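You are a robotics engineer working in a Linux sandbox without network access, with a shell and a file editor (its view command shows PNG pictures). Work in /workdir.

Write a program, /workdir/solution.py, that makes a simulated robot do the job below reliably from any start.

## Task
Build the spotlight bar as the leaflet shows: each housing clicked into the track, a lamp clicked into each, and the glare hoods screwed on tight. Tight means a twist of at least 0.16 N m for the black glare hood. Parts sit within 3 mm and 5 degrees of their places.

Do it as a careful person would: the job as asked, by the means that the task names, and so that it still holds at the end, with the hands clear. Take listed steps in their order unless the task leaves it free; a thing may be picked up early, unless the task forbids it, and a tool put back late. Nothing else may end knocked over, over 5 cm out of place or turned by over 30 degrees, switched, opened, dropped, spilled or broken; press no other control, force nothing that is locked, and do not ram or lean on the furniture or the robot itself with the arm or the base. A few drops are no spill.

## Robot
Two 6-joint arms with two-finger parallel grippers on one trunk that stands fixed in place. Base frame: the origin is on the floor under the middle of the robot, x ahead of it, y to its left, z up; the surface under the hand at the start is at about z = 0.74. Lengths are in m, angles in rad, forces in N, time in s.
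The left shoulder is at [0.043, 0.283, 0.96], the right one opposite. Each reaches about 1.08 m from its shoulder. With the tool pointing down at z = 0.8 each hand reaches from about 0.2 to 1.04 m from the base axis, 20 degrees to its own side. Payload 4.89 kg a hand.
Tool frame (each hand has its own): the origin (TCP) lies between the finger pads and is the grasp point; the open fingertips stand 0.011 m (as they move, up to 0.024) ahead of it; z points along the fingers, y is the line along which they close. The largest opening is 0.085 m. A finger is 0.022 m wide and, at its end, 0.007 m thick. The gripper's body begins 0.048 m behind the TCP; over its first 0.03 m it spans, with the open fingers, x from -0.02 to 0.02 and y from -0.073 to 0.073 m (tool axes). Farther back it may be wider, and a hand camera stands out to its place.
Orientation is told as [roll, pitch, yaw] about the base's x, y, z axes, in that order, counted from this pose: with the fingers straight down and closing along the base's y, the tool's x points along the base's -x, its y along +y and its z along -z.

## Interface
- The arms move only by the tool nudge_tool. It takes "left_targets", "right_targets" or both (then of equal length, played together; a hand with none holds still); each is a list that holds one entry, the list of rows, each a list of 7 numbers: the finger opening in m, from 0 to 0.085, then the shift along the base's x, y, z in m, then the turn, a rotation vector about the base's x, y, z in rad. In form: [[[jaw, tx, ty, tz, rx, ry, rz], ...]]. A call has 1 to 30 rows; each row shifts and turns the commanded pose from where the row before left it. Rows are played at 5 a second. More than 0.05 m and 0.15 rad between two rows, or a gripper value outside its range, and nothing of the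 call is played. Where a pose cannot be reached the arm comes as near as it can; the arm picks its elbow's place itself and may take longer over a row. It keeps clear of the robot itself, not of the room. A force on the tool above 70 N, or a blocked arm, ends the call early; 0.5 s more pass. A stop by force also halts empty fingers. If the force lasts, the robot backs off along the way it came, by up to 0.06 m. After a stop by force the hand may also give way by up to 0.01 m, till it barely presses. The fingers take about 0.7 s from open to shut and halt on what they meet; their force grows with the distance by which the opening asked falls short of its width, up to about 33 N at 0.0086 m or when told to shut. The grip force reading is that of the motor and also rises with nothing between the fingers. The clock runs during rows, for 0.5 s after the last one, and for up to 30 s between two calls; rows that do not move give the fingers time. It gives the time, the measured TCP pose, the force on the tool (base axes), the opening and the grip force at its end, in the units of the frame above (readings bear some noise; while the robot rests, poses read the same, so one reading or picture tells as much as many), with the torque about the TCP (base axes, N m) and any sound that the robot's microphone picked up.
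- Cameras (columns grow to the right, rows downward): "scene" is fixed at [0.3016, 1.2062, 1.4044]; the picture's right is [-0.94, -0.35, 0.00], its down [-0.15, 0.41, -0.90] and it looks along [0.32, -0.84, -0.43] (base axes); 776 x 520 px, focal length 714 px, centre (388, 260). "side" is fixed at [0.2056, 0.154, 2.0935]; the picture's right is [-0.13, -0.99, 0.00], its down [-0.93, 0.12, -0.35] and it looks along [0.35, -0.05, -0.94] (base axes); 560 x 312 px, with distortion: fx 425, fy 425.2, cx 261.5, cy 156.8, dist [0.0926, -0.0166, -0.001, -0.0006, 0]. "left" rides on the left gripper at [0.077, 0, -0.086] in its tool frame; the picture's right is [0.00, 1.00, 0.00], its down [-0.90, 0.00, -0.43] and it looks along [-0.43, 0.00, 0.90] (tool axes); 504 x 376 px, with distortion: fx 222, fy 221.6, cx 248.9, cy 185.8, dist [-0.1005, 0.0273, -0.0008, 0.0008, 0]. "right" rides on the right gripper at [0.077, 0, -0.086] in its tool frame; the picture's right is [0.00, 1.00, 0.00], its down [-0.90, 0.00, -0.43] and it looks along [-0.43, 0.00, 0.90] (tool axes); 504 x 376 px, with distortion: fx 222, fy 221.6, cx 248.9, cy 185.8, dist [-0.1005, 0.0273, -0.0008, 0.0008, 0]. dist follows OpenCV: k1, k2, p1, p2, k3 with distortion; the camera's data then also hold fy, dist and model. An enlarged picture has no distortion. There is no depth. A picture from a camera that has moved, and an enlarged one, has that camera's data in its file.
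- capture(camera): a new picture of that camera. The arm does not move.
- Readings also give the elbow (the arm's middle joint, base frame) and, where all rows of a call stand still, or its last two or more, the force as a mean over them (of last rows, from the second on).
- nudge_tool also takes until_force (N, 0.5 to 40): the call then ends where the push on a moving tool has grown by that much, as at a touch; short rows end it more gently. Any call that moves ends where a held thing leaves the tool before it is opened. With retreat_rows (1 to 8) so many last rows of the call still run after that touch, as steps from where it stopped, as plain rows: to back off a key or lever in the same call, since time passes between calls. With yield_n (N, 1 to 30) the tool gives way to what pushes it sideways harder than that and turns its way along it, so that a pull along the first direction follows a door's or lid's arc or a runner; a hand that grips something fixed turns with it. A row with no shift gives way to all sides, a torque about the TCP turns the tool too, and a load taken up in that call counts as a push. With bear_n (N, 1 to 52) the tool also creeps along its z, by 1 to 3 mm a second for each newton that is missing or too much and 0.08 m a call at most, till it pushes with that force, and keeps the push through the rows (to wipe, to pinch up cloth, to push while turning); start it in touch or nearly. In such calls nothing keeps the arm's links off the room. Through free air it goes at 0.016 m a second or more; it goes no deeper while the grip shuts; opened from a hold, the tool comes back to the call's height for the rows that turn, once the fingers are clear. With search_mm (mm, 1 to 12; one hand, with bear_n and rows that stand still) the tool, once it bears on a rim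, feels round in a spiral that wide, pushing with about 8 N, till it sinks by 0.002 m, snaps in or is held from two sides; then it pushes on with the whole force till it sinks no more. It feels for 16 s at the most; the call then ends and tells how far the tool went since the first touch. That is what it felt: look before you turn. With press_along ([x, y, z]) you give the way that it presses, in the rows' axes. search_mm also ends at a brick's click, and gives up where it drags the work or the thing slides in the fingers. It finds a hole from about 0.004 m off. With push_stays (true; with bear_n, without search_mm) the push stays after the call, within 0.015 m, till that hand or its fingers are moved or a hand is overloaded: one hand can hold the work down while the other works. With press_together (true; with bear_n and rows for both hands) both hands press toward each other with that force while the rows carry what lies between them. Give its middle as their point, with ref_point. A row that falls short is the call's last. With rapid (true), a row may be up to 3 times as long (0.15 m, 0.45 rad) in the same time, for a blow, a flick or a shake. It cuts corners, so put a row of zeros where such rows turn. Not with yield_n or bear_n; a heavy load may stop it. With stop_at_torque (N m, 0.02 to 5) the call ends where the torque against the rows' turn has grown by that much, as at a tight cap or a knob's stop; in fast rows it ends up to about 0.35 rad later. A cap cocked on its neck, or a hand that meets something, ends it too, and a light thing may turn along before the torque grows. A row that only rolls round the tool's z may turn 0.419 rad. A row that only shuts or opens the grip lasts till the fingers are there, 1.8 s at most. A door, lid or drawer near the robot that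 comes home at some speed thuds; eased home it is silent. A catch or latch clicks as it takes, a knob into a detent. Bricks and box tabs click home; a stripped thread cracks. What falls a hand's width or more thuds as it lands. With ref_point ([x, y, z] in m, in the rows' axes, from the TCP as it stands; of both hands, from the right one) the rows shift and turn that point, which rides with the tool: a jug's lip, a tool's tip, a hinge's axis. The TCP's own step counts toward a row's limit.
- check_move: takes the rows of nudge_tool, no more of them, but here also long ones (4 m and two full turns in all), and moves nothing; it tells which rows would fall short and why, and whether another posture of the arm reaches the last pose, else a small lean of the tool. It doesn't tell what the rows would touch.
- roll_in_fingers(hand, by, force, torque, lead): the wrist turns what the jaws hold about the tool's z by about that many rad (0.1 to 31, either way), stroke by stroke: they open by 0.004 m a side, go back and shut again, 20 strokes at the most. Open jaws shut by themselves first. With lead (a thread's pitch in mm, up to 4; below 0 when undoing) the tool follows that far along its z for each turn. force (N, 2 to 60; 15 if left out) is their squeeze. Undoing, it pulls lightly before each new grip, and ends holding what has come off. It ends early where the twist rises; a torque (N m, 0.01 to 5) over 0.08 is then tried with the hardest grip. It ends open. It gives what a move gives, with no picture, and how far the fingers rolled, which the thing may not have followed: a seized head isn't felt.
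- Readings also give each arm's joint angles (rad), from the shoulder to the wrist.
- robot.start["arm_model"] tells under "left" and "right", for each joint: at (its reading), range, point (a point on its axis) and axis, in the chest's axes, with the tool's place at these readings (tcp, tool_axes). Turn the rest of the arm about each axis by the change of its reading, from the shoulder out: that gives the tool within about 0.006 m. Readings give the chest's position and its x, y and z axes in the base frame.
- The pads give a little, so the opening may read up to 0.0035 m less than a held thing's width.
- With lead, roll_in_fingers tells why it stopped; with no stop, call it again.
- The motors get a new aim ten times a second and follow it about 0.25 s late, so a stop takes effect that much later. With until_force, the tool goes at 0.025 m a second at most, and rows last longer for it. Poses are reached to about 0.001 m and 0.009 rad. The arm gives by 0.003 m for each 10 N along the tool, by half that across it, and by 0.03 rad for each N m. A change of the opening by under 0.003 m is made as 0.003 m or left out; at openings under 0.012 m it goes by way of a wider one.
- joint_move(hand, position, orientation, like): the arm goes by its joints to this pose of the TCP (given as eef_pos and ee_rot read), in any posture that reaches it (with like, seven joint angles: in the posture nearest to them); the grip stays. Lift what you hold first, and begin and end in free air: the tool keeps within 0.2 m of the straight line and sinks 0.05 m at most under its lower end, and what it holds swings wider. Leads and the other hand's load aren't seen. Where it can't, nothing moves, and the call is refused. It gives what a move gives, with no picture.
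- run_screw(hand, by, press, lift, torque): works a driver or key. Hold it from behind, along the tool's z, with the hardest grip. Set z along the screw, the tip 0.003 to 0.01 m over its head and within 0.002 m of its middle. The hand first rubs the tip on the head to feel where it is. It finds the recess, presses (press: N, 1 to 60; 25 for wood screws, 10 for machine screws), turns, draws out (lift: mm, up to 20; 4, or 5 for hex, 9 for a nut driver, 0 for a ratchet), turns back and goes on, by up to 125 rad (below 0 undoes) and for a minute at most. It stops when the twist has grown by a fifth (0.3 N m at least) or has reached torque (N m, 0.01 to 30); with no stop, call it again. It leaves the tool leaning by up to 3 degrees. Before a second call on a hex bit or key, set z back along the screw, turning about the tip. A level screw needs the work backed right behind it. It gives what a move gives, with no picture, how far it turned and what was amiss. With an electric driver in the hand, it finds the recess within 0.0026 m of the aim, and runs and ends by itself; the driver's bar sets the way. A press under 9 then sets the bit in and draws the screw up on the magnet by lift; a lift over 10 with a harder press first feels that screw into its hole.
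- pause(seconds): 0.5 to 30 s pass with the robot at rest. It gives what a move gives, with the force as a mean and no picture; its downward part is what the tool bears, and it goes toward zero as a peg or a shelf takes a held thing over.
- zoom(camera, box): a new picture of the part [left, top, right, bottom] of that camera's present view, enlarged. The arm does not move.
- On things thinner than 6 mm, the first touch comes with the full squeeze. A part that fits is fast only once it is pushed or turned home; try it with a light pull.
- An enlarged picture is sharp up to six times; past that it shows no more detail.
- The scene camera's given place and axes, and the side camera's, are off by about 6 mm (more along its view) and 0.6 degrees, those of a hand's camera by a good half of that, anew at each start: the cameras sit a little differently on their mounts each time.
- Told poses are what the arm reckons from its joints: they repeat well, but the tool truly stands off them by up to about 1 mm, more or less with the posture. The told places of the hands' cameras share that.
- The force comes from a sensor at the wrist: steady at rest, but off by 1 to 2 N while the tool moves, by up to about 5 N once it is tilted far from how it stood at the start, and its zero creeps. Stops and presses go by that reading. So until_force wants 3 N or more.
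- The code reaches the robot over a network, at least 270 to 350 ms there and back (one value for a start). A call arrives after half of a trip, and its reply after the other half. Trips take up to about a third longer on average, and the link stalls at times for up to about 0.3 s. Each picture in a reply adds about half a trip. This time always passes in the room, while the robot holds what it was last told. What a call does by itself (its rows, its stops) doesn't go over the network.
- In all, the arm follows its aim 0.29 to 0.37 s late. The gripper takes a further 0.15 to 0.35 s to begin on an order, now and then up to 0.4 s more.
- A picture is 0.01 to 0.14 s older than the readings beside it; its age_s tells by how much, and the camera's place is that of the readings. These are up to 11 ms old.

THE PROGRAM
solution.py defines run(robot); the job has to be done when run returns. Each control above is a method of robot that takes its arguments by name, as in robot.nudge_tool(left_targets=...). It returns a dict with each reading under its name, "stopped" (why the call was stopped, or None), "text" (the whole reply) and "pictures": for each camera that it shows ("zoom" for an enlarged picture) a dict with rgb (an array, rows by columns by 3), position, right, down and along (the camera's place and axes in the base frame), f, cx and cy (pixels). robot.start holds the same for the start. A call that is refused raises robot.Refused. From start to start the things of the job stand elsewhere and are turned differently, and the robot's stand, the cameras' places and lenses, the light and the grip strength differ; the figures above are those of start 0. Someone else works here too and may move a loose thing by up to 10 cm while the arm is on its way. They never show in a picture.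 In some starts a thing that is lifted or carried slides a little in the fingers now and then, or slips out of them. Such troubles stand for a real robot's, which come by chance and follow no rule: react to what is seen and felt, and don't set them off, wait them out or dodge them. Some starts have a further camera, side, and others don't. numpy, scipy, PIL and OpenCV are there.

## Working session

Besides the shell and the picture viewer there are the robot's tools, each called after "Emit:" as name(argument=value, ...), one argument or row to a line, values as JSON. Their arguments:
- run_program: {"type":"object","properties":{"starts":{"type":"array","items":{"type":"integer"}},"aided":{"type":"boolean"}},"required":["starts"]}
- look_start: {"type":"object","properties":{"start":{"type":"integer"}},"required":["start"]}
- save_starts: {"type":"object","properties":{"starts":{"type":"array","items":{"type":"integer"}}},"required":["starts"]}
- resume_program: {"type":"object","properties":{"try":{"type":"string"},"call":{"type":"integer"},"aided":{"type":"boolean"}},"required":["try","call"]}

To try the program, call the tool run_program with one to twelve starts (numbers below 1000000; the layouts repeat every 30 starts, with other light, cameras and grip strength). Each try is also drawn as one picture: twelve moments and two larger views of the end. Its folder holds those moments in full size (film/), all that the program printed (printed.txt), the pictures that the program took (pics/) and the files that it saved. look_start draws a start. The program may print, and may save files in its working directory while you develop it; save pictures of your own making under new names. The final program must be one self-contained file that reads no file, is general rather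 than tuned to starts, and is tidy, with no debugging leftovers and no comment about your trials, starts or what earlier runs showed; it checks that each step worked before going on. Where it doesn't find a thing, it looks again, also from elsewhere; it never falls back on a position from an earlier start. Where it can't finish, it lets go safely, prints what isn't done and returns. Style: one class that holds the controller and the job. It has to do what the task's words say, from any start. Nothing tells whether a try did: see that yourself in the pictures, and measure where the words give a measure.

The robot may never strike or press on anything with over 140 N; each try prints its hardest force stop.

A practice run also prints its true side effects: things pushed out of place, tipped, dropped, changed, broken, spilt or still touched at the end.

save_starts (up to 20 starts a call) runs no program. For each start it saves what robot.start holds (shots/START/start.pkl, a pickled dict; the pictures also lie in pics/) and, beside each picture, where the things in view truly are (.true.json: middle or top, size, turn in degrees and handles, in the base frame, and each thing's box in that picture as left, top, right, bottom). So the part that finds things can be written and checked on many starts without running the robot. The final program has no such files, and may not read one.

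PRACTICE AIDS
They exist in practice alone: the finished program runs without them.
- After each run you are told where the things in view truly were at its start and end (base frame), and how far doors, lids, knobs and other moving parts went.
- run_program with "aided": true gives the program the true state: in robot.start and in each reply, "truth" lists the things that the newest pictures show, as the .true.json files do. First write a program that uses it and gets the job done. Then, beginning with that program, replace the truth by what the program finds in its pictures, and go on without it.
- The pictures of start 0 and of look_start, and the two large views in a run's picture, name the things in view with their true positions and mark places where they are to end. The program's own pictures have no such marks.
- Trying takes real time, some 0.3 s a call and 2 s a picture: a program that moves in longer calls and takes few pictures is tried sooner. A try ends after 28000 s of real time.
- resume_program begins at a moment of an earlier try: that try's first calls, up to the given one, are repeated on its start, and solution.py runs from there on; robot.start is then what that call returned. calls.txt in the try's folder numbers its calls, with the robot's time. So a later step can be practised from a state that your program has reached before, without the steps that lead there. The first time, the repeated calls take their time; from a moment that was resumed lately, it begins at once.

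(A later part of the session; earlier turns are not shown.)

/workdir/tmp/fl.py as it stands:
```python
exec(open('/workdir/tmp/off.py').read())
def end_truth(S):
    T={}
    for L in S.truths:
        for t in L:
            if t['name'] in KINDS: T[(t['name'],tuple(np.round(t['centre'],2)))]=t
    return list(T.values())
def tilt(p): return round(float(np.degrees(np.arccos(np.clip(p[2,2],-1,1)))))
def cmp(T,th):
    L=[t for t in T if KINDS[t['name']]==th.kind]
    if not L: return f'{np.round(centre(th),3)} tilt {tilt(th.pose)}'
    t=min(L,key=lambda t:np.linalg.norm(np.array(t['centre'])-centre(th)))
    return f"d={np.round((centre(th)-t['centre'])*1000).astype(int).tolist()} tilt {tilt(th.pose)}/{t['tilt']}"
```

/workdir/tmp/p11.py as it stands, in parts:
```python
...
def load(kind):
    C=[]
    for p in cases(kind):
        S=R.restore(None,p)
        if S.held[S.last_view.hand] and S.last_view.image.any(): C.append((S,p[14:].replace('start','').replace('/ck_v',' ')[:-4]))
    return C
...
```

```bash
cd /workdir && cat src/f_plan.py; ls runs/034_start706 | grep -v "^ck_" | head -20; ls runs/034_start706/pics | head -60
```

```text
    # ------------------------------------------------------------------ planning

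    @staticmethod
    def grip(shape, lean):
        """The tool's pose on a part, in the part's frame, when it leans so far toward its camera's side."""
        rotation = turn(Y * lean) @ turn(Z * np.pi) @ DOWN
        below = (shape.bite * np.cos(lean) + 0.011 * abs(np.sin(lean))) * (abs(lean) < 1.2)
        height = min(max(shape.grip, shape.floor + below), shape.length + 0.002)
        return frame(Z * height - rotation[:, 2] * (fingertip(2 * shape.radius) - shape.bite), rotation)

    def grips(self, thing, lean, slants=(0,)):
        """The tool's poses that take a thing as it rests with that lean, the fingers so far off the level."""
        up, radius = thing.pose[2, :3], thing.shape.radius
        if abs(up[2]) > 0.95:
            spins = np.arange(0, 12, 3 if thing.kind == "housing" else 1) * np.pi / 6
        else:
            spins = np.arctan2(up[1], up[0]) + np.add.outer(slants, [0, np.pi]).ravel()
        poses = [spun(thing.pose, spin) @ self.grip(thing.shape, lean) for spin in spins]
        tips = [(x, y * (radius + 0.016), fingertip(2 * radius)) for x in (-0.011, 0.011) for y in (-1, 1)]
        return [shifted(pose, Z * max(0, self.table + 0.0035 - carry(pose, tips)[:, 2].min()))
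                for pose in poses if pose[2, 2] < -0.55]

    def placings(self, thing, in_hand, seat):
        """The tool's poses that hold a part in a seat; none while something else lies in it."""
        home, shape = self.home(thing.kind, seat), thing.shape
        balls = np.c_[carry(home, np.outer([0.15, 0.5, 0.85], Z * shape.length)), np.full(3, shape.radius)]
        if self.gap(balls, [thing, *self.built()]) < 0.004:
            return []
        spins = (0, np.pi) if thing.kind == "housing" else np.arange(12) * np.pi / 6
        return [spun(home, spin) @ inverse(in_hand) for spin in spins]

    def stance(self, hand, pose, opening, ignore=(), hover=HOVER):
        """What it costs to come straight down to a pose, or None if the arm can't or there is no room."""
        joints = self.solve(hand, pose)
        above = joints if joints is None else self.solve(hand, shifted(pose, Z * hover), joints)
        if above is None:
            return None
        room = min(self.clearance(hand, shifted(pose, Z * hover * t), joints + t * (above - joints), opening, ignore)
                   for t in (0, 0.15, 0.5, 1))
        if room < 0.002:
            return None
        failures = sum(np.linalg.norm(pose[:3, 3] - tried[:3, 3]) < 0.015 and angle_between(pose, tried) < 0.1
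                       for other, tried in self.failed if other == hand)
        return (2 * failures + max(0, 0.012 - room) * 300 + max(0, 0.7 - min(joints[2], above[2])) * 3
                + 0.1 * abs(joints[5]) + max(0, abs(joints[5]) - 2.6) * 3 + max(0, abs(np.cos(joints[4])) - 0.75) * 5)

    def has_room(self, hand, pose, ignore):
        """A last check, less strict than the planning, of a pose that lies just below the hand."""
        joints, opening = self.solve(hand, pose, self.joints(hand), spare=0.04), max(self.jaw[hand], self.width(hand))
        return joints is not None and self.clearance(hand, pose, joints, opening, ignore) > -0.0005

    @staticmethod
    def cheapest(options):
        """The option (cost first) that costs least, or None."""
        return min((option for option in options if option[0] is not None), key=lambda option: option[0], default=None)

    def best_grip(self, hand, thing, poses):
        """The cost, the tool's pose and the opening of the best of these grips."""
        widths = 2 * thing.shape.radius + np.array([0.018, 0.009])
        return self.cheapest((cost + extra, pose, opening) for pose in poses for opening, extra in zip(widths, (0, 1))
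                             if (cost := self.stance(hand, pose, opening, [thing])) is not None)

    def best_placing(self, hand, thing, in_hand, seats):
        """The cost, the tool's pose and the seat of the best way to build in a part that is held so."""
        opening, hover = 2 * thing.shape.radius + 0.014, thing.shape.entry + HOVER
        return self.cheapest((self.stance(hand, pose, opening, [thing, *self.seats[seat]], hover), pose, seat)
                             for seat in seats for pose in self.placings(thing, in_hand, seat) if pose[2, 2] < -0.4)

    def direct(self, thing, seats):
        """The cost, hand, lean, tool's pose and opening of the best grip by which a part can be built in at once."""
        options = []
        for extra, lean in LEANS[bool(thing.kind == "housing" or thing.pose[2, 2] < 0.9)]:
            if options and self.cheapest(options)[0] < extra + 1:
                break
            for hand in HANDS:
                poses = self.grips(thing, lean)
                for poses in [[pose] for pose in poses] if thing.kind == "housing" else [poses]:
                    grip = self.best_grip(hand, thing, poses)
                    placing = grip and self.best_placing(hand, thing, inverse(grip[1]) @ thing.pose, seats)
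                    if placing:
                        options.append((extra + grip[0] + placing[0], hand, lean, *grip[1:]))
        return self.cheapest(options)

    def free_spots(self, thing):
        """Places on the table with room round them, those near the thing and in easy reach first."""
        spots = MAP[40:190:14, 60:360:14].reshape(-1, 2)
        points = np.c_[spots, np.full(len(spots), self.table + 0.02)]
        room = np.min([distance(other, points) for other in self.others(thing)], 0)
        cost = (np.linalg.norm(spots - centre(thing)[:2], axis=1) + np.linalg.norm(spots - EASY_REACH, axis=1)
                + 10 * np.maximum(0, 0.11 - room))
        return [spots[i] for i in np.argsort(cost) if room[i] > thing.shape.span + 0.012][:12]

    def rested(self, shape, pose):
        """The pose in which a part comes to rest once it is let go on the table."""
        axis, middle = pose[:3, 2], carry(pose, shape.middle) - Z * self.table
        rest = min((rest for rest, _ in shape.rests),
                   key=lambda rest: abs(rest[2, 2] - axis[2]) + abs(carry(rest, shape.middle)[2] - middle[2]))
        return frame((*middle[:2], self.table), turn(Z * np.arctan2(axis[0], -axis[1]))) @ rest

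    def set_downs(self, hand, thing, in_hand, spot):
        """The costs and tool's poses of the ways to set a thing that is held so down at a spot."""
        options, shape, across = [], thing.shape, inverse(in_hand)[:3, 1]
        lying = frame(Z * shape.radius, turn(X * np.pi / 2)) @ frame(-shape.middle)
        rests = [lying, spun(lying, np.pi)] + [frame()] * (thing.kind != "housing")
        for rest, yaw in itertools.product(rests, np.arange(8) * np.pi / 4):
            pose = spun(frame((*spot, self.table), turn(Z * yaw)) @ rest, -np.arctan2(across[1], across[0]))
            tool = pose @ inverse(in_hand)
            if tool[2, 2] < -0.55:
                tool[2, 3] += max(0, self.table - carry(pose, shape.edges[:, :3])[:, 2].min())
                options.append((self.stance(hand, tool, 2 * shape.radius + 0.014, [thing]), tool))
        return sorted((option for option in options if option[0] is not None), key=lambda option: option[0])

    def best_set_down(self, hand, thing, in_hand, seats):
        """A pose of the tool that sets a part down so that it can be built in from there."""
        start, found = thing.pose, None
        for spot in self.free_spots(thing):
            options = []
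            for cost, tool in self.set_downs(hand, thing, in_hand, spot):
                thing.pose = self.rested(thing.shape, tool @ in_hand)
                if onward := self.direct(thing, seats) if seats else (0,):
                    options.append((cost + onward[0], tool))
            thing.pose = start
            found = self.cheapest(options + [found] * bool(found))
            if found and found[0] < 3:
                break
        return found

    def relay(self, thing, seats):
        """The cost, hand, lean, tool's pose and opening of a grip by which a part can be set down better."""
        options = [(grip[0] + extra + 20 * abs(pose[2, 1]), hand, lean, *grip[1:])
                   for hand in HANDS for extra, lean in RELAY_LEANS
                   for pose in self.grips(thing, lean, SLANTS) if (grip := self.best_grip(hand, thing, [pose]))]
        return next((option for option in sorted(options, key=lambda option: option[0])[:6]
                     if self.best_set_down(option[1], thing, inverse(option[3]) @ thing.pose, seats)), None)

    def room_round(self, thing, shift=0.0):
        """How far a thing keeps from the others once it is shifted so."""
        return self.gap(np.pad(surface(thing) + shift, ((0, 0), (0, 1))), [thing])

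    def pushes(self, thing, yaw):
        """The costs, hands and first poses of the ways to push a thing in this direction with shut fingers."""
        heading, fingers = frame(centre(thing), turn(Z * yaw)), gripper_balls(SHUT)
        leans = 0.5 * np.array([0 * X, X, -X, Y, -Y])
        for height, lean, spin in itertools.product((-0.005, 0.003, 0.011), leans, np.arange(4) * np.pi / 2):
            rotation = turn(lean) @ turn(Z * spin) @ DOWN
            for back in np.arange(0.02, 0.09, 0.004):
                pose = heading @ frame((-back, 0, height), rotation) @ frame(-Z * fingertip(SHUT))
                if (distance(thing, carry(pose, fingers[:, :3])) - fingers[:, 3]).min() > 0.004:
                    break
            for hand in HANDS:
                costs = (self.stance(hand, shifted(pose, heading[:3, 0] * PUSH * share), SHUT, [thing] * (share > 0))
                         for share in (0, 0.3, 0.6, 1))
                costs = list(itertools.takewhile(lambda cost: cost is not None, costs))
                if len(costs) == 4:
                    yield costs[0] + 100 * height + np.linalg.norm(lean), hand, pose

    def best_push(self, thing):
        """The hand, the first pose and the way of the push that gets a thing most room; or None."""
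        options, now = [], self.room_round(thing)
        for yaw in np.arange(16) * np.pi / 8:
            way = turn(Z * yaw) @ X * PUSH
            rooms = [self.room_round(thing, way * share) for share in (0.15, 0.35, 0.6, 0.95)]
            if now > -0.008 and min(rooms) > min(now, 0) - 0.001:
                options.append((0.2 * np.linalg.norm((centre(thing) + way)[:2] - EASY_REACH) - rooms[-1], yaw, way))
        return next(((*push[1:], way) for _, yaw, way in sorted(options, key=lambda option: option[0])
                     if (push := self.cheapest(self.pushes(thing, yaw)))), None)
calls.txt
film
film.png
log.txt
pics
printed.txt
solution.py
tap.txt
things_106.pkl
things_160.pkl
things_18.pkl
things_191.pkl
things_39.pkl
things_64.pkl
000_left.json
000_left.png
000_right.json
000_right.png
000_scene.json
000_scene.png
000_side.json
000_side.png
004_left.json
004_left.png
006_left.json
006_left.png
009_left.json
009_left.png
011_left.json
011_left.png
015_right.json
015_right.png
018_right.json
018_right.png
020_right.json
020_right.png
023_right.json
023_right.png
026_right.json
026_right.png
028_right.json
028_right.png
031_right.json
031_right.png
033_right.json
033_right.png
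036_right.json
036_right.png
041_left.json
041_left.png
043_left.json
043_left.png
046_left.json
046_left.png
048_left.json
048_left.png
051_left.json
051_left.png
054_left.json
054_left.png
064_left.json
064_left.png
067_left.json
067_left.png
069_left.json
069_left.png
071_left.json
071_left.png
075_right.json
075_right.png
077_right.json
077_right.png
080_right.json
080_right.png
```

Emit:
run_program(
  starts=[732,733,734,735,736,737,738,739,740,741,742,743],
)

```text
start 732: the program ran to its end; ended at 962 s after 376 calls; force stops 0; side effects: none; picture: runs/035_start732/film.png
truly, at the start (base frame, m): white lighting track middle [0.76, -0.05, 0.753], turned -89.0 degrees; white spot housing middle [0.48, 0.033, 0.762], turned -18.0 degrees; white spot housing middle [0.875, 0.116, 0.762], turned 174.0 degrees; white spot housing middle [0.533, 0.265, 0.762], turned -152.0 degrees; reflector lamp middle [0.721, -0.354, 0.782], turned -93.0 degrees; reflector lamp middle [0.789, -0.357, 0.782], turned -93.0 degrees; reflector lamp middle [0.857, -0.36, 0.782], turned -93.0 degrees; black glare hood middle [0.719, 0.25, 0.762], turned 11.0 degrees; black glare hood middle [0.841, 0.255, 0.762], turned 141.0 degrees; black glare hood middle [0.63, -0.156, 0.762], turned 123.0 degrees; wooden lamp block middle [0.789, -0.357, 0.757], turned -93.0 degrees
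truly, at the end (base frame, m): white lighting track middle [0.759, -0.049, 0.753], turned -90.0 degrees; white spot housing middle [0.758, 0.076, 0.8], turned 90.0 degrees; white spot housing middle [0.76, -0.174, 0.8], turned 91.0 degrees; white spot housing middle [0.759, -0.049, 0.8], turned 90.0 degrees; reflector lamp middle [0.758, 0.076, 0.844], turned -62.0 degrees; reflector lamp middle [0.759, -0.049, 0.844], turned -62.0 degrees; reflector lamp middle [0.76, -0.174, 0.844], turned -92.0 degrees; black glare hood middle [0.759, -0.049, 0.863], turned -14.0 degrees; black glare hood middle [0.758, 0.076, 0.863], turned 122.0 degrees; black glare hood middle [0.76, -0.174, 0.863], turned 121.0 degrees

start 733: the program ran to its end; ended at 1061 s after 400 calls; force stops 0; side effects: none; picture: runs/035_start733/film.png
truly, at the start (base frame, m): white lighting track middle [0.743, 0.12, 0.753], turned -92.0 degrees; white spot housing middle [0.689, 0.383, 0.762], turned -177.0 degrees; white spot housing middle [0.869, 0.228, 0.762], turned 145.0 degrees; white spot housing middle [0.554, 0.216, 0.762], turned 42.0 degrees; reflector lamp middle [0.716, -0.181, 0.782], turned -98.0 degrees; reflector lamp middle [0.784, -0.191, 0.782], turned -98.0 degrees; reflector lamp middle [0.851, -0.201, 0.782], turned -98.0 degrees; black glare hood middle [0.677, 0.473, 0.762], turned -174.0 degrees; black glare hood middle [0.562, 0.105, 0.762], turned 14.0 degrees; black glare hood middle [0.49, 0.355, 0.762], turned 106.0 degrees; wooden lamp block middle [0.784, -0.191, 0.757], turned -98.0 degrees
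truly, at the end (base frame, m): white lighting track middle [0.742, 0.121, 0.753], turned -93.0 degrees; white spot housing middle [0.742, 0.121, 0.8], turned 88.0 degrees; white spot housing middle [0.736, -0.004, 0.8], turned 88.0 degrees; white spot housing middle [0.747, 0.246, 0.8], turned 87.0 degrees; reflector lamp middle [0.747, 0.246, 0.844], turned -71.0 degrees; reflector lamp middle [0.742, 0.121, 0.844], turned -71.0 degrees; reflector lamp middle [0.736, -0.004, 0.844], turned -71.0 degrees; black glare hood middle [0.742, 0.121, 0.863], turned 165.0 degrees; black glare hood middle [0.736, -0.004, 0.863], turned 13.0 degrees; black glare hood middle [0.747, 0.246, 0.863], turned 98.0 degrees
Looking again, since the housing isn't where it was.

start 734: the program ran to its end; ended at 1133 s after 429 calls; force stops 0; side effects: none; picture: runs/035_start734/film.png
truly, at the start (base frame, m): white lighting track middle [0.826, 0.091, 0.753], turned -94.0 degrees; white spot housing middle [0.49, 0.148, 0.762], turned 27.0 degrees; white spot housing middle [0.7, 0.281, 0.762], turned -179.0 degrees; white spot housing middle [0.701, 0.155, 0.762], turned 8.0 degrees; reflector lamp middle [0.668, -0.25, 0.782], turned -114.0 degrees; reflector lamp middle [0.73, -0.278, 0.782], turned -114.0 degrees; reflector lamp middle [0.792, -0.306, 0.782], turned -114.0 degrees; black glare hood middle [0.442, 0.313, 0.762], turned 4.0 degrees; black glare hood middle [0.407, -0.046, 0.762], turned 158.0 degrees; black glare hood middle [0.686, -0.037, 0.762], turned 38.0 degrees; wooden lamp block middle [0.73, -0.278, 0.757], turned -114.0 degrees
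truly, at the end (base frame, m): white lighting track middle [0.826, 0.093, 0.753], turned -94.0 degrees; white spot housing middle [0.834, 0.218, 0.8], turned 87.0 degrees; white spot housing middle [0.818, -0.032, 0.8], turned 86.0 degrees; white spot housing middle [0.826, 0.093, 0.8], turned 86.0 degrees; reflector lamp middle [0.834, 0.218, 0.844], turned -89.0 degrees; reflector lamp middle [0.818, -0.032, 0.844], turned -118.0 degrees; reflector lamp middle [0.826, 0.093, 0.844], turned -93.0 degrees; black glare hood middle [0.826, 0.093, 0.863], turned 10.0 degrees; black glare hood middle [0.818, -0.032, 0.863], turned 160.0 degrees; black glare hood middle [0.834, 0.218, 0.863], turned 66.0 degrees
Looking again, since the housing has slipped out of the fingers.

start 735: the program ran to its end; ended at 992 s after 374 calls; force stops 0; side effects: none; picture: runs/035_start735/film.png
truly, at the start (base frame, m): white lighting track middle [0.528, 0.154, 0.753], turned 178.0 degrees; white spot housing middle [0.739, 0.031, 0.762], turned -65.0 degrees; white spot housing middle [0.63, -0.035, 0.762], turned 165.0 degrees; white spot housing middle [0.705, 0.283, 0.762], turned 78.0 degrees; reflector lamp middle [0.661, -0.336, 0.782], turned -112.0 degrees; reflector lamp middle [0.724, -0.361, 0.782], turned -112.0 degrees; reflector lamp middle [0.787, -0.387, 0.782], turned -112.0 degrees; black glare hood middle [0.807, 0.164, 0.762], turned 133.0 degrees; black glare hood middle [0.589, -0.169, 0.762], turned -95.0 degrees; black glare hood middle [0.713, -0.164, 0.762], turned 83.0 degrees; wooden lamp block middle [0.724, -0.361, 0.757], turned -112.0 degrees
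truly, at the end (base frame, m): white lighting track middle [0.527, 0.153, 0.753], turned 178.0 degrees; white spot housing middle [0.527, 0.153, 0.8], turned 178.0 degrees; white spot housing middle [0.402, 0.158, 0.8], turned 178.0 degrees; white spot housing middle [0.652, 0.149, 0.8], turned -2.0 degrees; reflector lamp middle [0.652, 0.149, 0.844], turned -85.0 degrees; reflector lamp middle [0.402, 0.158, 0.844], turned -54.0 degrees; reflector lamp middle [0.527, 0.153, 0.844], turned -84.0 degrees; black glare hood middle [0.527, 0.153, 0.863], turned 140.0 degrees; black glare hood middle [0.652, 0.149, 0.863], turned -52.0 degrees; black glare hood middle [0.402, 0.158, 0.863], turned 155.0 degrees

start 736: the program ran to its end; ended at 921 s after 352 calls; force stops 0; side effects: none; picture: runs/035_start736/film.png
truly, at the start (base frame, m): white lighting track middle [0.718, 0.048, 0.753], turned 89.0 degrees; white spot housing middle [0.722, 0.357, 0.762], turned 8.0 degrees; white spot housing middle [0.589, 0.371, 0.762], turned 15.0 degrees; white spot housing middle [0.564, 0.105, 0.762], turned 141.0 degrees; reflector lamp middle [0.589, -0.316, 0.782], turned -93.0 degrees; reflector lamp middle [0.657, -0.32, 0.782], turned -93.0 degrees; reflector lamp middle [0.725, -0.324, 0.782], turned -93.0 degrees; black glare hood middle [0.454, -0.075, 0.762], turned 90.0 degrees; black glare hood middle [0.81, 0.095, 0.762], turned -72.0 degrees; black glare hood middle [0.871, -0.236, 0.762], turned -61.0 degrees; wooden lamp block middle [0.657, -0.32, 0.757], turned -93.0 degrees
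truly, at the end (base frame, m): white lighting track middle [0.717, 0.049, 0.753], turned 89.0 degrees; white spot housing middle [0.716, -0.076, 0.8], turned 90.0 degrees; white spot housing middle [0.717, 0.049, 0.8], turned 90.0 degrees; white spot housing middle [0.719, 0.174, 0.8], turned 89.0 degrees; reflector lamp middle [0.716, -0.076, 0.844], turned -64.0 degrees; reflector lamp middle [0.717, 0.049, 0.844], turned -64.0 degrees; reflector lamp middle [0.719, 0.174, 0.844], turned -65.0 degrees; black glare hood middle [0.717, 0.049, 0.863], turned 96.0 degrees; black glare hood middle [0.719, 0.174, 0.863], turned 31.0 degrees; black glare hood middle [0.716, -0.076, 0.863], turned -20.0 degrees

start 737: the program ran to its end; ended at 1120 s after 423 calls; force stops 0; side effects: none; picture: runs/035_start737/film.png
truly, at the start (base frame, m): white lighting track middle [0.529, -0.154, 0.753], turned -1.0 degrees; white spot housing middle [0.58, 0.189, 0.762], turned -127.0 degrees; white spot housing middle [0.816, 0.241, 0.762], turned 107.0 degrees; white spot housing middle [0.628, 0.009, 0.762], turned -82.0 degrees; reflector lamp middle [0.558, -0.314, 0.782], turned -96.0 degrees; reflector lamp middle [0.626, -0.322, 0.782], turned -96.0 degrees; reflector lamp middle [0.694, -0.329, 0.782], turned -96.0 degrees; black glare hood middle [0.502, 0.087, 0.762], turned -90.0 degrees; black glare hood middle [0.685, 0.318, 0.762], turned 67.0 degrees; black glare hood middle [0.811, 0.024, 0.762], turned -31.0 degrees; wooden lamp block middle [0.626, -0.322, 0.757], turned -96.0 degrees
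truly, at the end (base frame, m): white lighting track middle [0.529, -0.154, 0.753], turned -1.0 degrees; white spot housing middle [0.529, -0.154, 0.8], turned 179.0 degrees; white spot housing middle [0.654, -0.157, 0.8], turned -2.0 degrees; white spot housing middle [0.404, -0.151, 0.8], turned -1.0 degrees; reflector lamp middle [0.404, -0.151, 0.844], turned -68.0 degrees; reflector lamp middle [0.529, -0.154, 0.844], turned -67.0 degrees; reflector lamp middle [0.654, -0.157, 0.844], turned -98.0 degrees; black glare hood middle [0.654, -0.157, 0.863], turned -73.0 degrees; black glare hood middle [0.529, -0.154, 0.863], turned 54.0 degrees; black glare hood middle [0.404, -0.151, 0.863], turned -79.0 degrees

start 738: the program ran to its end; ended at 1246 s after 462 calls; force stops 0; side effects: none; picture: runs/035_start738/film.png
truly, at the start (base frame, m): white lighting track middle [0.731, 0.028, 0.753], turned -92.0 degrees; white spot housing middle [0.54, 0.381, 0.762], turned 132.0 degrees; white spot housing middle [0.774, 0.311, 0.762], turned -115.0 degrees; white spot housing middle [0.782, 0.451, 0.762], turned -144.0 degrees; reflector lamp middle [0.566, -0.243, 0.782], turned -102.0 degrees; reflector lamp middle [0.633, -0.257, 0.782], turned -102.0 degrees; reflector lamp middle [0.699, -0.272, 0.782], turned -102.0 degrees; black glare hood middle [0.497, -0.14, 0.762], turned -86.0 degrees; black glare hood middle [0.407, 0.109, 0.762], turned 124.0 degrees; black glare hood middle [0.827, -0.027, 0.762], turned -69.0 degrees; wooden lamp block middle [0.633, -0.257, 0.757], turned -102.0 degrees; leaflet middle [0.984, 0.076, 0.873], turned -90.0 degrees
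truly, at the end (base frame, m): white lighting track middle [0.731, 0.028, 0.753], turned -92.0 degrees; white spot housing middle [0.737, 0.153, 0.8], turned 87.0 degrees; white spot housing middle [0.726, -0.097, 0.8], turned 88.0 degrees; white spot housing middle [0.731, 0.028, 0.8], turned 87.0 degrees; reflector lamp middle [0.737, 0.153, 0.844], turned -75.0 degrees; reflector lamp middle [0.726, -0.097, 0.844], turned -74.0 degrees; reflector lamp middle [0.731, 0.028, 0.844], turned -75.0 degrees; black glare hood middle [0.737, 0.153, 0.863], turned -39.0 degrees; black glare hood middle [0.731, 0.028, 0.863], turned 108.0 degrees; black glare hood middle [0.726, -0.097, 0.863], turned -105.0 degrees
Looking again, since the fingers met something on their way to the housing.
Looking again, since the housing has slipped out of the fingers.

start 739: the program ran to its end; ended at 944 s after 364 calls; force stops 0; side effects: none; picture: runs/035_start739/film.png
truly, at the start (base frame, m): white lighting track middle [0.681, -0.052, 0.753], turned -89.0 degrees; white spot housing middle [0.82, 0.038, 0.762], turned 168.0 degrees; white spot housing middle [0.854, 0.352, 0.762], turned -40.0 degrees; white spot housing middle [0.831, 0.18, 0.762], turned -148.0 degrees; reflector lamp middle [0.657, -0.377, 0.782], turned -77.0 degrees; reflector lamp middle [0.724, -0.362, 0.782], turned -77.0 degrees; reflector lamp middle [0.79, -0.347, 0.782], turned -77.0 degrees; black glare hood middle [0.613, 0.244, 0.762], turned 77.0 degrees; black glare hood middle [0.568, 0.145, 0.762], turned -127.0 degrees; black glare hood middle [0.499, -0.07, 0.762], turned 155.0 degrees; wooden lamp block middle [0.724, -0.362, 0.757], turned -77.0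 degrees
truly, at the end (base frame, m): white lighting track middle [0.681, -0.052, 0.753], turned -90.0 degrees; white spot housing middle [0.681, -0.052, 0.8], turned 91.0 degrees; white spot housing middle [0.682, -0.177, 0.8], turned 91.0 degrees; white spot housing middle [0.68, 0.073, 0.8], turned 90.0 degrees; reflector lamp middle [0.681, -0.052, 0.844], turned -46.0 degrees; reflector lamp middle [0.682, -0.177, 0.844], turned -77.0 degrees; reflector lamp middle [0.68, 0.073, 0.844], turned -47.0 degrees; black glare hood middle [0.682, -0.177, 0.863], turned 41.0 degrees; black glare hood middle [0.68, 0.073, 0.863], turned -115.0 degrees; black glare hood middle [0.681, -0.052, 0.863], turned 170.0 degrees

start 740: the program ran to its end; ended at 1101 s after 435 calls; force stops 0; side effects: none; picture: runs/035_start740/film.png
truly, at the start (base frame, m): white lighting track middle [0.666, -0.109, 0.753], turned -91.0 degrees; white spot housing middle [0.498, -0.007, 0.762], turned 48.0 degrees; white spot housing middle [0.799, -0.155, 0.762], turned 108.0 degrees; white spot housing middle [0.785, 0.037, 0.762], turned -120.0 degrees; reflector lamp middle [0.7, -0.363, 0.782], turned -95.0 degrees; reflector lamp middle [0.768, -0.369, 0.782], turned -95.0 degrees; reflector lamp middle [0.835, -0.375, 0.782], turned -95.0 degrees; black glare hood middle [0.732, 0.148, 0.762], turned 108.0 degrees; black glare hood middle [0.542, 0.221, 0.762], turned 8.0 degrees; black glare hood middle [0.776, -0.272, 0.762], turned 169.0 degrees; wooden lamp block middle [0.768, -0.369, 0.757], turned -95.0 degrees
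truly, at the end (base frame, m): white lighting track middle [0.668, -0.108, 0.753], turned -91.0 degrees; white spot housing middle [0.67, 0.017, 0.8], turned 89.0 degrees; white spot housing middle [0.668, -0.108, 0.8], turned 89.0 degrees; white spot housing middle [0.665, -0.233, 0.8], turned -91.0 degrees; reflector lamp middle [0.668, -0.108, 0.844], turned -66.0 degrees; reflector lamp middle [0.67, 0.017, 0.844], turned -71.0 degrees; reflector lamp middle [0.665, -0.233, 0.844], turned -96.0 degrees; black glare hood middle [0.665, -0.233, 0.863], turned 80.0 degrees; black glare hood middle [0.668, -0.108, 0.863], turned -13.0 degrees; black glare hood middle [0.67, 0.017, 0.863], turned -161.0 degrees
Looking again, since the housing has slipped out of the fingers.

start 741: the program ran to its end; ended at 1279 s after 541 calls; force stops 0; side effects: none; picture: runs/035_start741/film.png
truly, at the start (base frame, m): white lighting track middle [0.722, 0.106, 0.753], turned -97.0 degrees; white spot housing middle [0.741, 0.463, 0.762], turned 38.0 degrees; white spot housing middle [0.498, 0.213, 0.762], turned -169.0 degrees; white spot housing middle [0.948, 0.429, 0.762], turned 179.0 degrees; reflector lamp middle [0.692, -0.24, 0.782], turned -53.0 degrees; reflector lamp middle [0.746, -0.199, 0.782], turned -53.0 degrees; reflector lamp middle [0.801, -0.159, 0.782], turned -53.0 degrees; black glare hood middle [0.842, 0.207, 0.762], turned -92.0 degrees; black glare hood middle [0.462, 0.089, 0.762], turned -18.0 degrees; black glare hood middle [0.6, 0.126, 0.762], turned -49.0 degrees; wooden lamp block middle [0.746, -0.199, 0.757], turned -53.0 degrees; leaflet middle [1.009, 0.125, 0.873], turned -90.0 degrees
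truly, at the end (base frame, m): white lighting track middle [0.723, 0.107, 0.753], turned -97.0 degrees; white spot housing middle [0.739, 0.231, 0.8], turned 83.0 degrees; white spot housing middle [0.723, 0.107, 0.8], turned 83.0 degrees; white spot housing middle [0.707, -0.017, 0.8], turned 83.0 degrees; reflector lamp middle [0.707, -0.017, 0.844], turned -31.0 degrees; reflector lamp middle [0.723, 0.107, 0.844], turned -31.0 degrees; reflector lamp middle [0.739, 0.231, 0.844], turned -30.0 degrees; black glare hood middle [0.723, 0.107, 0.863], turned -110.0 degrees; black glare hood middle [0.739, 0.231, 0.863], turned 19.0 degrees; black glare hood middle [0.707, -0.017, 0.863], turned -51.0 degrees
Looking again, since the track isn't to be seen.
Looking again, since the track isn't to be seen.

start 742: the program ran to its end; ended at 914 s after 363 calls; force stops 0; side effects: none; picture: runs/035_start742/film.png
truly, at the start (base frame, m): white lighting track middle [0.705, -0.17, 0.753], turned 66.0 degrees; white spot housing middle [0.521, 0.261, 0.762], turned -150.0 degrees; white spot housing middle [0.677, 0.174, 0.762], turned 135.0 degrees; white spot housing middle [0.607, 0.126, 0.762], turned 56.0 degrees; reflector lamp middle [0.612, -0.437, 0.782], turned -108.0 degrees; reflector lamp middle [0.677, -0.457, 0.782], turned -108.0 degrees; reflector lamp middle [0.742, -0.478, 0.782], turned -108.0 degrees; black glare hood middle [0.511, -0.025, 0.762], turned 156.0 degrees; black glare hood middle [0.487, -0.255, 0.762], turned -123.0 degrees; black glare hood middle [0.508, -0.172, 0.762], turned 124.0 degrees; wooden lamp block middle [0.677, -0.457, 0.757], turned -108.0 degrees; leaflet middle [0.952, -0.03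, 0.873], turned -93.0 degrees
truly, at the end (base frame, m): white lighting track middle [0.705, -0.17, 0.753], turned 66.0 degrees; white spot housing middle [0.654, -0.284, 0.8], turned 66.0 degrees; white spot housing middle [0.756, -0.055, 0.8], turned 66.0 degrees; white spot housing middle [0.705, -0.17, 0.8], turned 66.0 degrees; reflector lamp middle [0.756, -0.055, 0.844], turned -97.0 degrees; reflector lamp middle [0.654, -0.284, 0.844], turned -72.0 degrees; reflector lamp middle [0.705, -0.17, 0.844], turned -72.0 degrees; black glare hood middle [0.705, -0.17, 0.863], turned 143.0 degrees; black glare hood middle [0.756, -0.055, 0.863], turned -115.0 degrees; black glare hood middle [0.654, -0.284, 0.863], turned 123.0 degrees; wooden lamp block middle [0.677, -0.457, 0.757], turned -107.0 degrees

start 743: the program ran to its end; ended at 976 s after 383 calls; force stops 0; side effects: none; picture: runs/035_start743/film.png
truly, at the start (base frame, m): white lighting track middle [0.77, 0.075, 0.753], turned -90.0 degrees; white spot housing middle [0.885, 0.098, 0.762], turned -32.0 degrees; white spot housing middle [0.91, 0.471, 0.762], turned -168.0 degrees; white spot housing middle [0.598, 0.472, 0.762], turned 1.0 degrees; reflector lamp middle [0.612, -0.183, 0.782], turned -94.0 degrees; reflector lamp middle [0.68, -0.187, 0.782], turned -94.0 degrees; reflector lamp middle [0.748, -0.192, 0.782], turned -94.0 degrees; black glare hood middle [0.728, 0.337, 0.762], turned 176.0 degrees; black glare hood middle [0.614, 0.223, 0.762], turned 122.0 degrees; black glare hood middle [0.646, 0.002, 0.762], turned -45.0 degrees; wooden lamp block middle [0.68, -0.187, 0.757], turned -94.0 degrees
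truly, at the end (base frame, m): white lighting track middle [0.77, 0.078, 0.753], turned -90.0 degrees; white spot housing middle [0.77, -0.047, 0.8], turned 90.0 degrees; white spot housing middle [0.77, 0.203, 0.8], turned 90.0 degrees; white spot housing middle [0.77, 0.078, 0.8], turned 90.0 degrees; reflector lamp middle [0.77, 0.203, 0.844], turned -63.0 degrees; reflector lamp middle [0.77, 0.078, 0.844], turned -93.0 degrees; reflector lamp middle [0.77, -0.047, 0.844], turned -64.0 degrees; black glare hood middle [0.77, -0.047, 0.863], turned 162.0 degrees; black glare hood middle [0.77, 0.078, 0.863], turned 101.0 degrees; black glare hood middle [0.77, 0.203, 0.863], turned -6.0 degrees
```

```bash
cd /workdir; ls runs/035_start741/pics | grep png | head -80 | tr '\n' ' '; head -30 runs/035_start741/calls.txt | cut -c1-160; cat tmp/mv.py; cat tmp/p7.py; cat tmp/off.py; cat tmp/load.py
```

```text
000_left.png 000_right.png 000_scene.png 000_side.png 004_left.png 006_left.png 009_left.png 011_left.png 015_right.png 018_right.png 020_right.png 023_right.png 027_left.png 030_left.png 032_left.png 035_left.png 037_left.png 040_left.png 042_left.png 045_left.png 047_left.png 050_left.png 054_right.png 057_right.png 059_right.png 062_right.png 064_right.png 067_right.png 069_right.png 072_right.png 074_right.png 076_right.png 081_left.png 083_left.png 086_left.png 088_left.png 092_right.png 094_right.png 096_right.png 099_right.png 103_left.png 105_left.png 107_left.png 110_left.png 112_left.png 114_left.png 116_left.png 119_left.png 121_left.png 123_left.png 127_right.png 129_right.png 131_right.png 133_right.png 136_right.png 138_right.png 140_right.png 142_right.png 145_right.png 147_right.png 151_left.png 153_left.png 155_left.png 157_left.png 161_right.png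 163_right.png 165_right.png 167_right.png 171_left.png 173_left.png 175_left.png 177_left.png 179_left.png 182_left.png 184_left.png 186_left.png 188_left.png 190_left.png 194_right.png 196_right.png 1 3.2 s nudge_tool
2 6.0 s nudge_tool
3 6.3 s capture
4 9.4 s nudge_tool
5 9.7 s capture
6 12.9 s nudge_tool
7 13.2 s capture
8 16.3 s nudge_tool
9 16.6 s capture
10 20.7 s nudge_tool
11 23.2 s nudge_tool
12 23.5 s capture
13 26.6 s nudge_tool
14 26.9 s capture
15 30.2 s nudge_tool
16 30.5 s capture
17 33.6 s nudge_tool
18 33.9 s capture
19 59.2 s nudge_tool
20 61.1 s nudge_tool
21 61.4 s capture
22 64.5 s nudge_tool
23 64.8 s capture
24 67.9 s nudge_tool
25 68.2 s capture
26 70.7 s nudge_tool
27 71.0 s capture
28 73.9 s nudge_tool
29 74.2 s capture
30 76.7 s nudge_tool
import sys,cv2,glob; sys.path.insert(0,'/workdir/tmp'); from mont import mont
cols,scale=int(sys.argv[1]),float(sys.argv[2]); ims=[]
for f in sys.argv[3:]:
    i=cv2.imread(f)[...,::-1].copy(); cv2.putText(i,'/'.join(f.split('/')[-2:])[:-4],(4,16),0,0.5,(255,255,0),1); ims.append(i)
mont(ims,cols,'/workdir/tmp/m.png',scale)
exec(open('/workdir/tmp/fl.py').read())
# regression: take_stock on the saved surveys
class R(Off):
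    def accept(s, shares, needed): s.offered=shares; super().accept(shares,needed)
    def agreement(s,t,v): t.agree=1; return super().agreement(t,v)
    def add(s,t):
        super().add(t); s.log.append(f"{t.kind[:4]}{np.round(centre(t),3).tolist()}t{tilt(t.pose)}={s.offered[t]:.2f}{'g'*hasattr(t,'agree')}" if s.calibrated else f"{t.kind[:3]}{s.offered[t]:.2f}")
files=[f for pat in sys.argv[3:] for f in sorted(glob.glob(f'/workdir/runs/{pat}.pkl'))]
for f in files[int(sys.argv[1])::int(sys.argv[2])]:
    S=R.restore(None,f); S.log=[]; t0=time.time()
    for k,v in dict(last_seen={},slipped=set(),random=np.random.default_rng(0),sounds='').items(): S.__dict__.setdefault(k,v)
    if not isinstance(S.last_seen,dict): S.last_seen={}
    ok=S.take_stock(S.views,len(S.views)>8)
    try: old=pickle.load(open(f.replace('ck_s','things_'),'rb'))
    except: old=[]
    new=[(t.kind,t.pose) for t in S.things]
    mid=lambda k,p: carry(p,PARTS[k].middle)
    odd=lambda A,B:[f'{k[:4]}{np.round(mid(k,p),3).tolist()}' for k,p in A if k not in('leaflet',) and not any(k==k2 and np.linalg.norm(mid(k,p)-mid(k2,p2))<(0.004 if k!='block' else 0.01) for k2,p2 in B)]
    print(f[14:-4].replace('start','').replace('/ck_',' '),len(S.views),ok,f'{time.time()-t0:.0f}s',*S.log,*(['GONE',*odd(old,new)] if odd(old,new) else []),*(['NEW',*odd(new,old)] if odd(new,old) else []),flush=True)
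exec(open('/workdir/tmp/load.py').read()); exec(open('/workdir/tmp/devlib.py').read())
import sys, re, json, glob
class Off(DevMixin,SpotlightBar): pass
def rundir(r):
    return r if os.path.isdir(str(r)) else sorted(glob.glob(f'/workdir/runs/*_start{r}'))[-1]
def ck(r,name): return Off.restore(None,f'{rundir(r)}/ck_{name}.pkl')
def oldview(S,r,n):
    """view n rebuilt from the tap log"""
    d=rundir(r); L=open(d+'/tap.txt').read().splitlines(); hand=L[n-1].split()[2]
    l=[l for l in L[:n] if f'nudge_tool {hand}' in l][-1]
    S.now[hand+'_eef_pos'],S.now[hand+'_ee_rot']=[eval(x) for x in re.search(r'-> p(\[.*?\]) r(\[.*?\])',l).groups()]
    S.now[hand+'_width']=float(re.search(r' w([\d.]+)',l).group(1))
    f=picfile(d,n); p=json.load(open(f[:-3]+'json')); p['rgb']=cv2.imread(f)[...,::-1].copy()
    return S.view(hand,p)
def drawm(S,view,things,hiding=None,scale=1):
    im=cv2.resize(view.image,None,fx=scale,fy=scale,interpolation=cv2.INTER_CUBIC)
    for th in things:
        m=S.match(th,view,0.0007,list(things)+list(S.things if hiding is None else hiding))
        if m:
            for p,g in zip((m.places+0.5)*scale-0.5,m.good):
                cv2.circle(im,(int(p[0]*16),int(p[1]*16)),18,(0,255,0) if g else (255,0,0),-1,cv2.LINE_AA,4)
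    return im
def crop(S,view,th,im,scale,half=150):
    c=((S.pixels(view,carry(inverse(S.camera(view)),centre(th)))+0.5)*scale).astype(int)
    return cv2.getRectSubPix(im,(2*half,2*half),(float(c[0]),float(c[1])))
def show(ims,cols,path='/workdir/tmp/m.png'):
    h=max(i.shape[0] for i in ims); w=max(i.shape[1] for i in ims); rows=-(-len(ims)//cols)
    out=np.zeros((rows*h,cols*w,3),np.uint8)
    for k,i in enumerate(ims): out[k//cols*h:k//cols*h+i.shape[0],k%cols*w:k%cols*w+i.shape[1]]=i
    cv2.imwrite(path,out[...,::-1])
def probe(S,view,th):
    pr=Thing(th.kind,view.tool@th.in_hand); pr.in_hand,pr.shape=th.in_hand,HELD_SHAPES[th.kind]; return pr
import glob
SRC=''.join(open(f).read() for f in sorted(glob.glob('/workdir/src/*.py')))
open('/tmp/sol_cat.py','w').write(SRC)
exec(compile(SRC,'/tmp/sol_cat.py','exec'))
```

View /workdir/runs/035_start741/film.png

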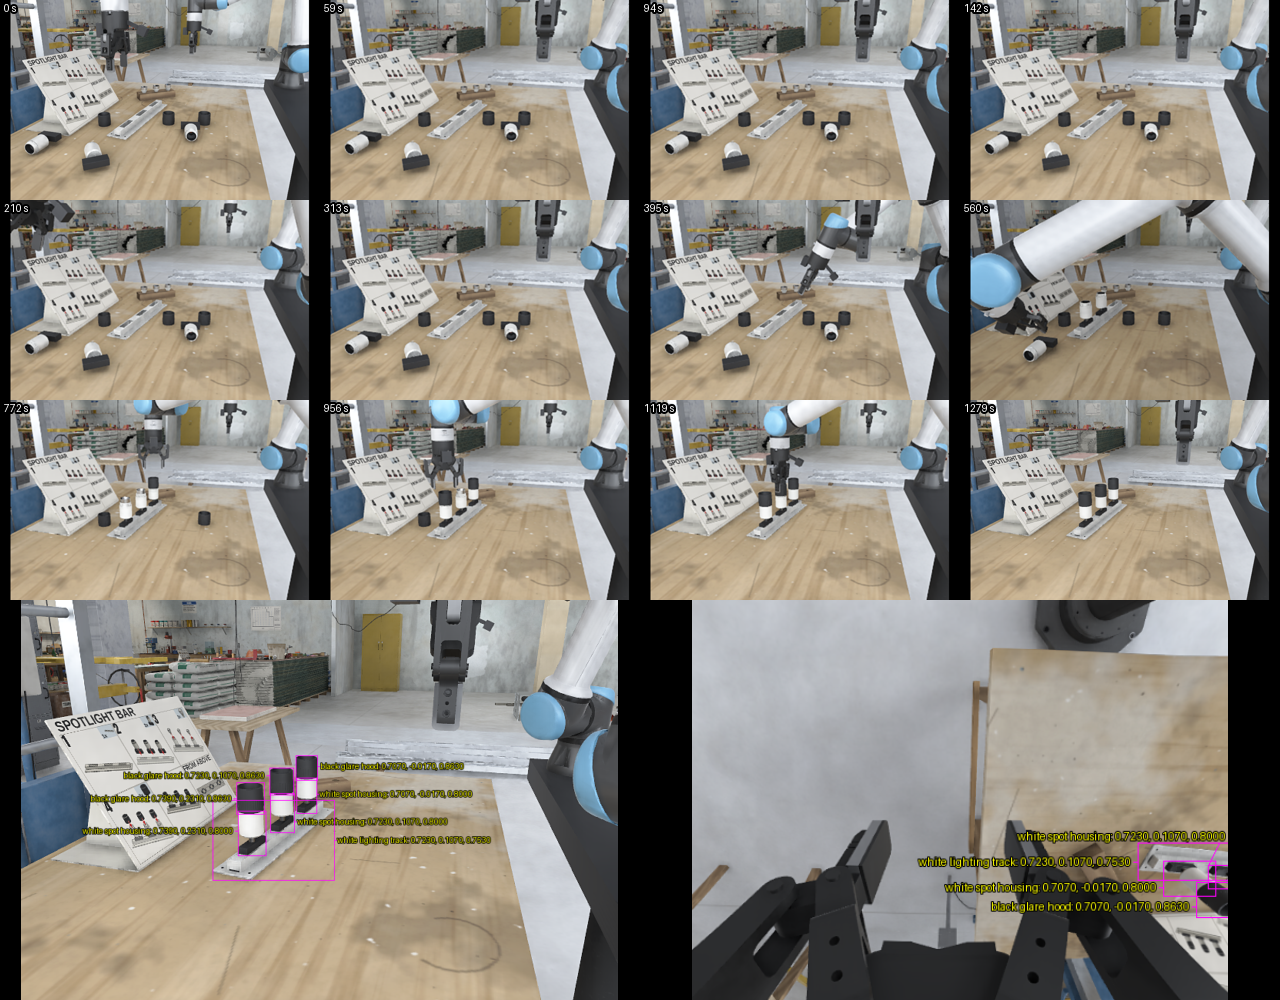

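```bash
cd /workdir && cat runs/035_start741/pics/004_left.json; echo; cat tmp/fl.py | head -30; ls shots | head -50 | tr '\n' ' '; python3 - <<'EOF'
import pickle
s=pickle.load(open('/workdir/shots/21/start.pkl','rb')) if __import__('os').path.exists('/workdir/shots/21/start.pkl') else None
print(s and list(s.keys()))
EOF
```

```text
{"position": [0.4233, 0.3988, 1.166], "right": [-0.0008, 1.0, -0.0002], "down": [0.9024, 0.0008, 0.4308], "along": [0.4308, 0.0002, -0.9024], "f": 222.0, "cx": 248.9, "cy": 185.8, "fy": 221.6, "dist": [-0.1005, 0.0273, -0.0008, 0.0008, 0], "model": "radial", "age_s": 0.032}
exec(open('/workdir/tmp/off.py').read())
def end_truth(S):
    T={}
    for L in S.truths:
        for t in L:
            if t['name'] in KINDS: T[(t['name'],tuple(np.round(t['centre'],2)))]=t
    return list(T.values())
def tilt(p): return round(float(np.degrees(np.arccos(np.clip(p[2,2],-1,1)))))
def cmp(T,th):
    L=[t for t in T if KINDS[t['name']]==th.kind]
    if not L: return f'{np.round(centre(th),3)} tilt {tilt(th.pose)}'
    t=min(L,key=lambda t:np.linalg.norm(np.array(t['centre'])-centre(th)))
    return f"d={np.round((centre(th)-t['centre'])*1000).astype(int).tolist()} tilt {tilt(th.pose)}/{t['tilt']}"
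0 1 10 11 12 13 14 15 16 17 18 19 2 20 21 22 23 24 25 26 27 28 29 3 4 5 6 7 8 9 ['stopped', 'text', 'clock', 'left_eef_pos', 'left_ee_rot', 'left_contact_force', 'left_torque', 'left_width', 'left_finger_force', 'left_joint angles', 'left_elbow', 'right_eef_pos', 'right_ee_rot', 'right_contact_force', 'right_torque', 'right_width', 'right_finger_force', 'right_joint angles', 'right_elbow', 'chest position', 'chest axes', 'pictures', 'arm_model']
```

Emit:
save_starts(
  starts=[741,738],
)

```text
shots/741: start.pkl, pics/000_scene.true.json, pics/000_right.true.json, pics/000_left.true.json, pics/000_side.true.json
shots/738: start.pkl, pics/000_scene.true.json, pics/000_right.true.json, pics/000_left.true.json, pics/000_side.true.json
```

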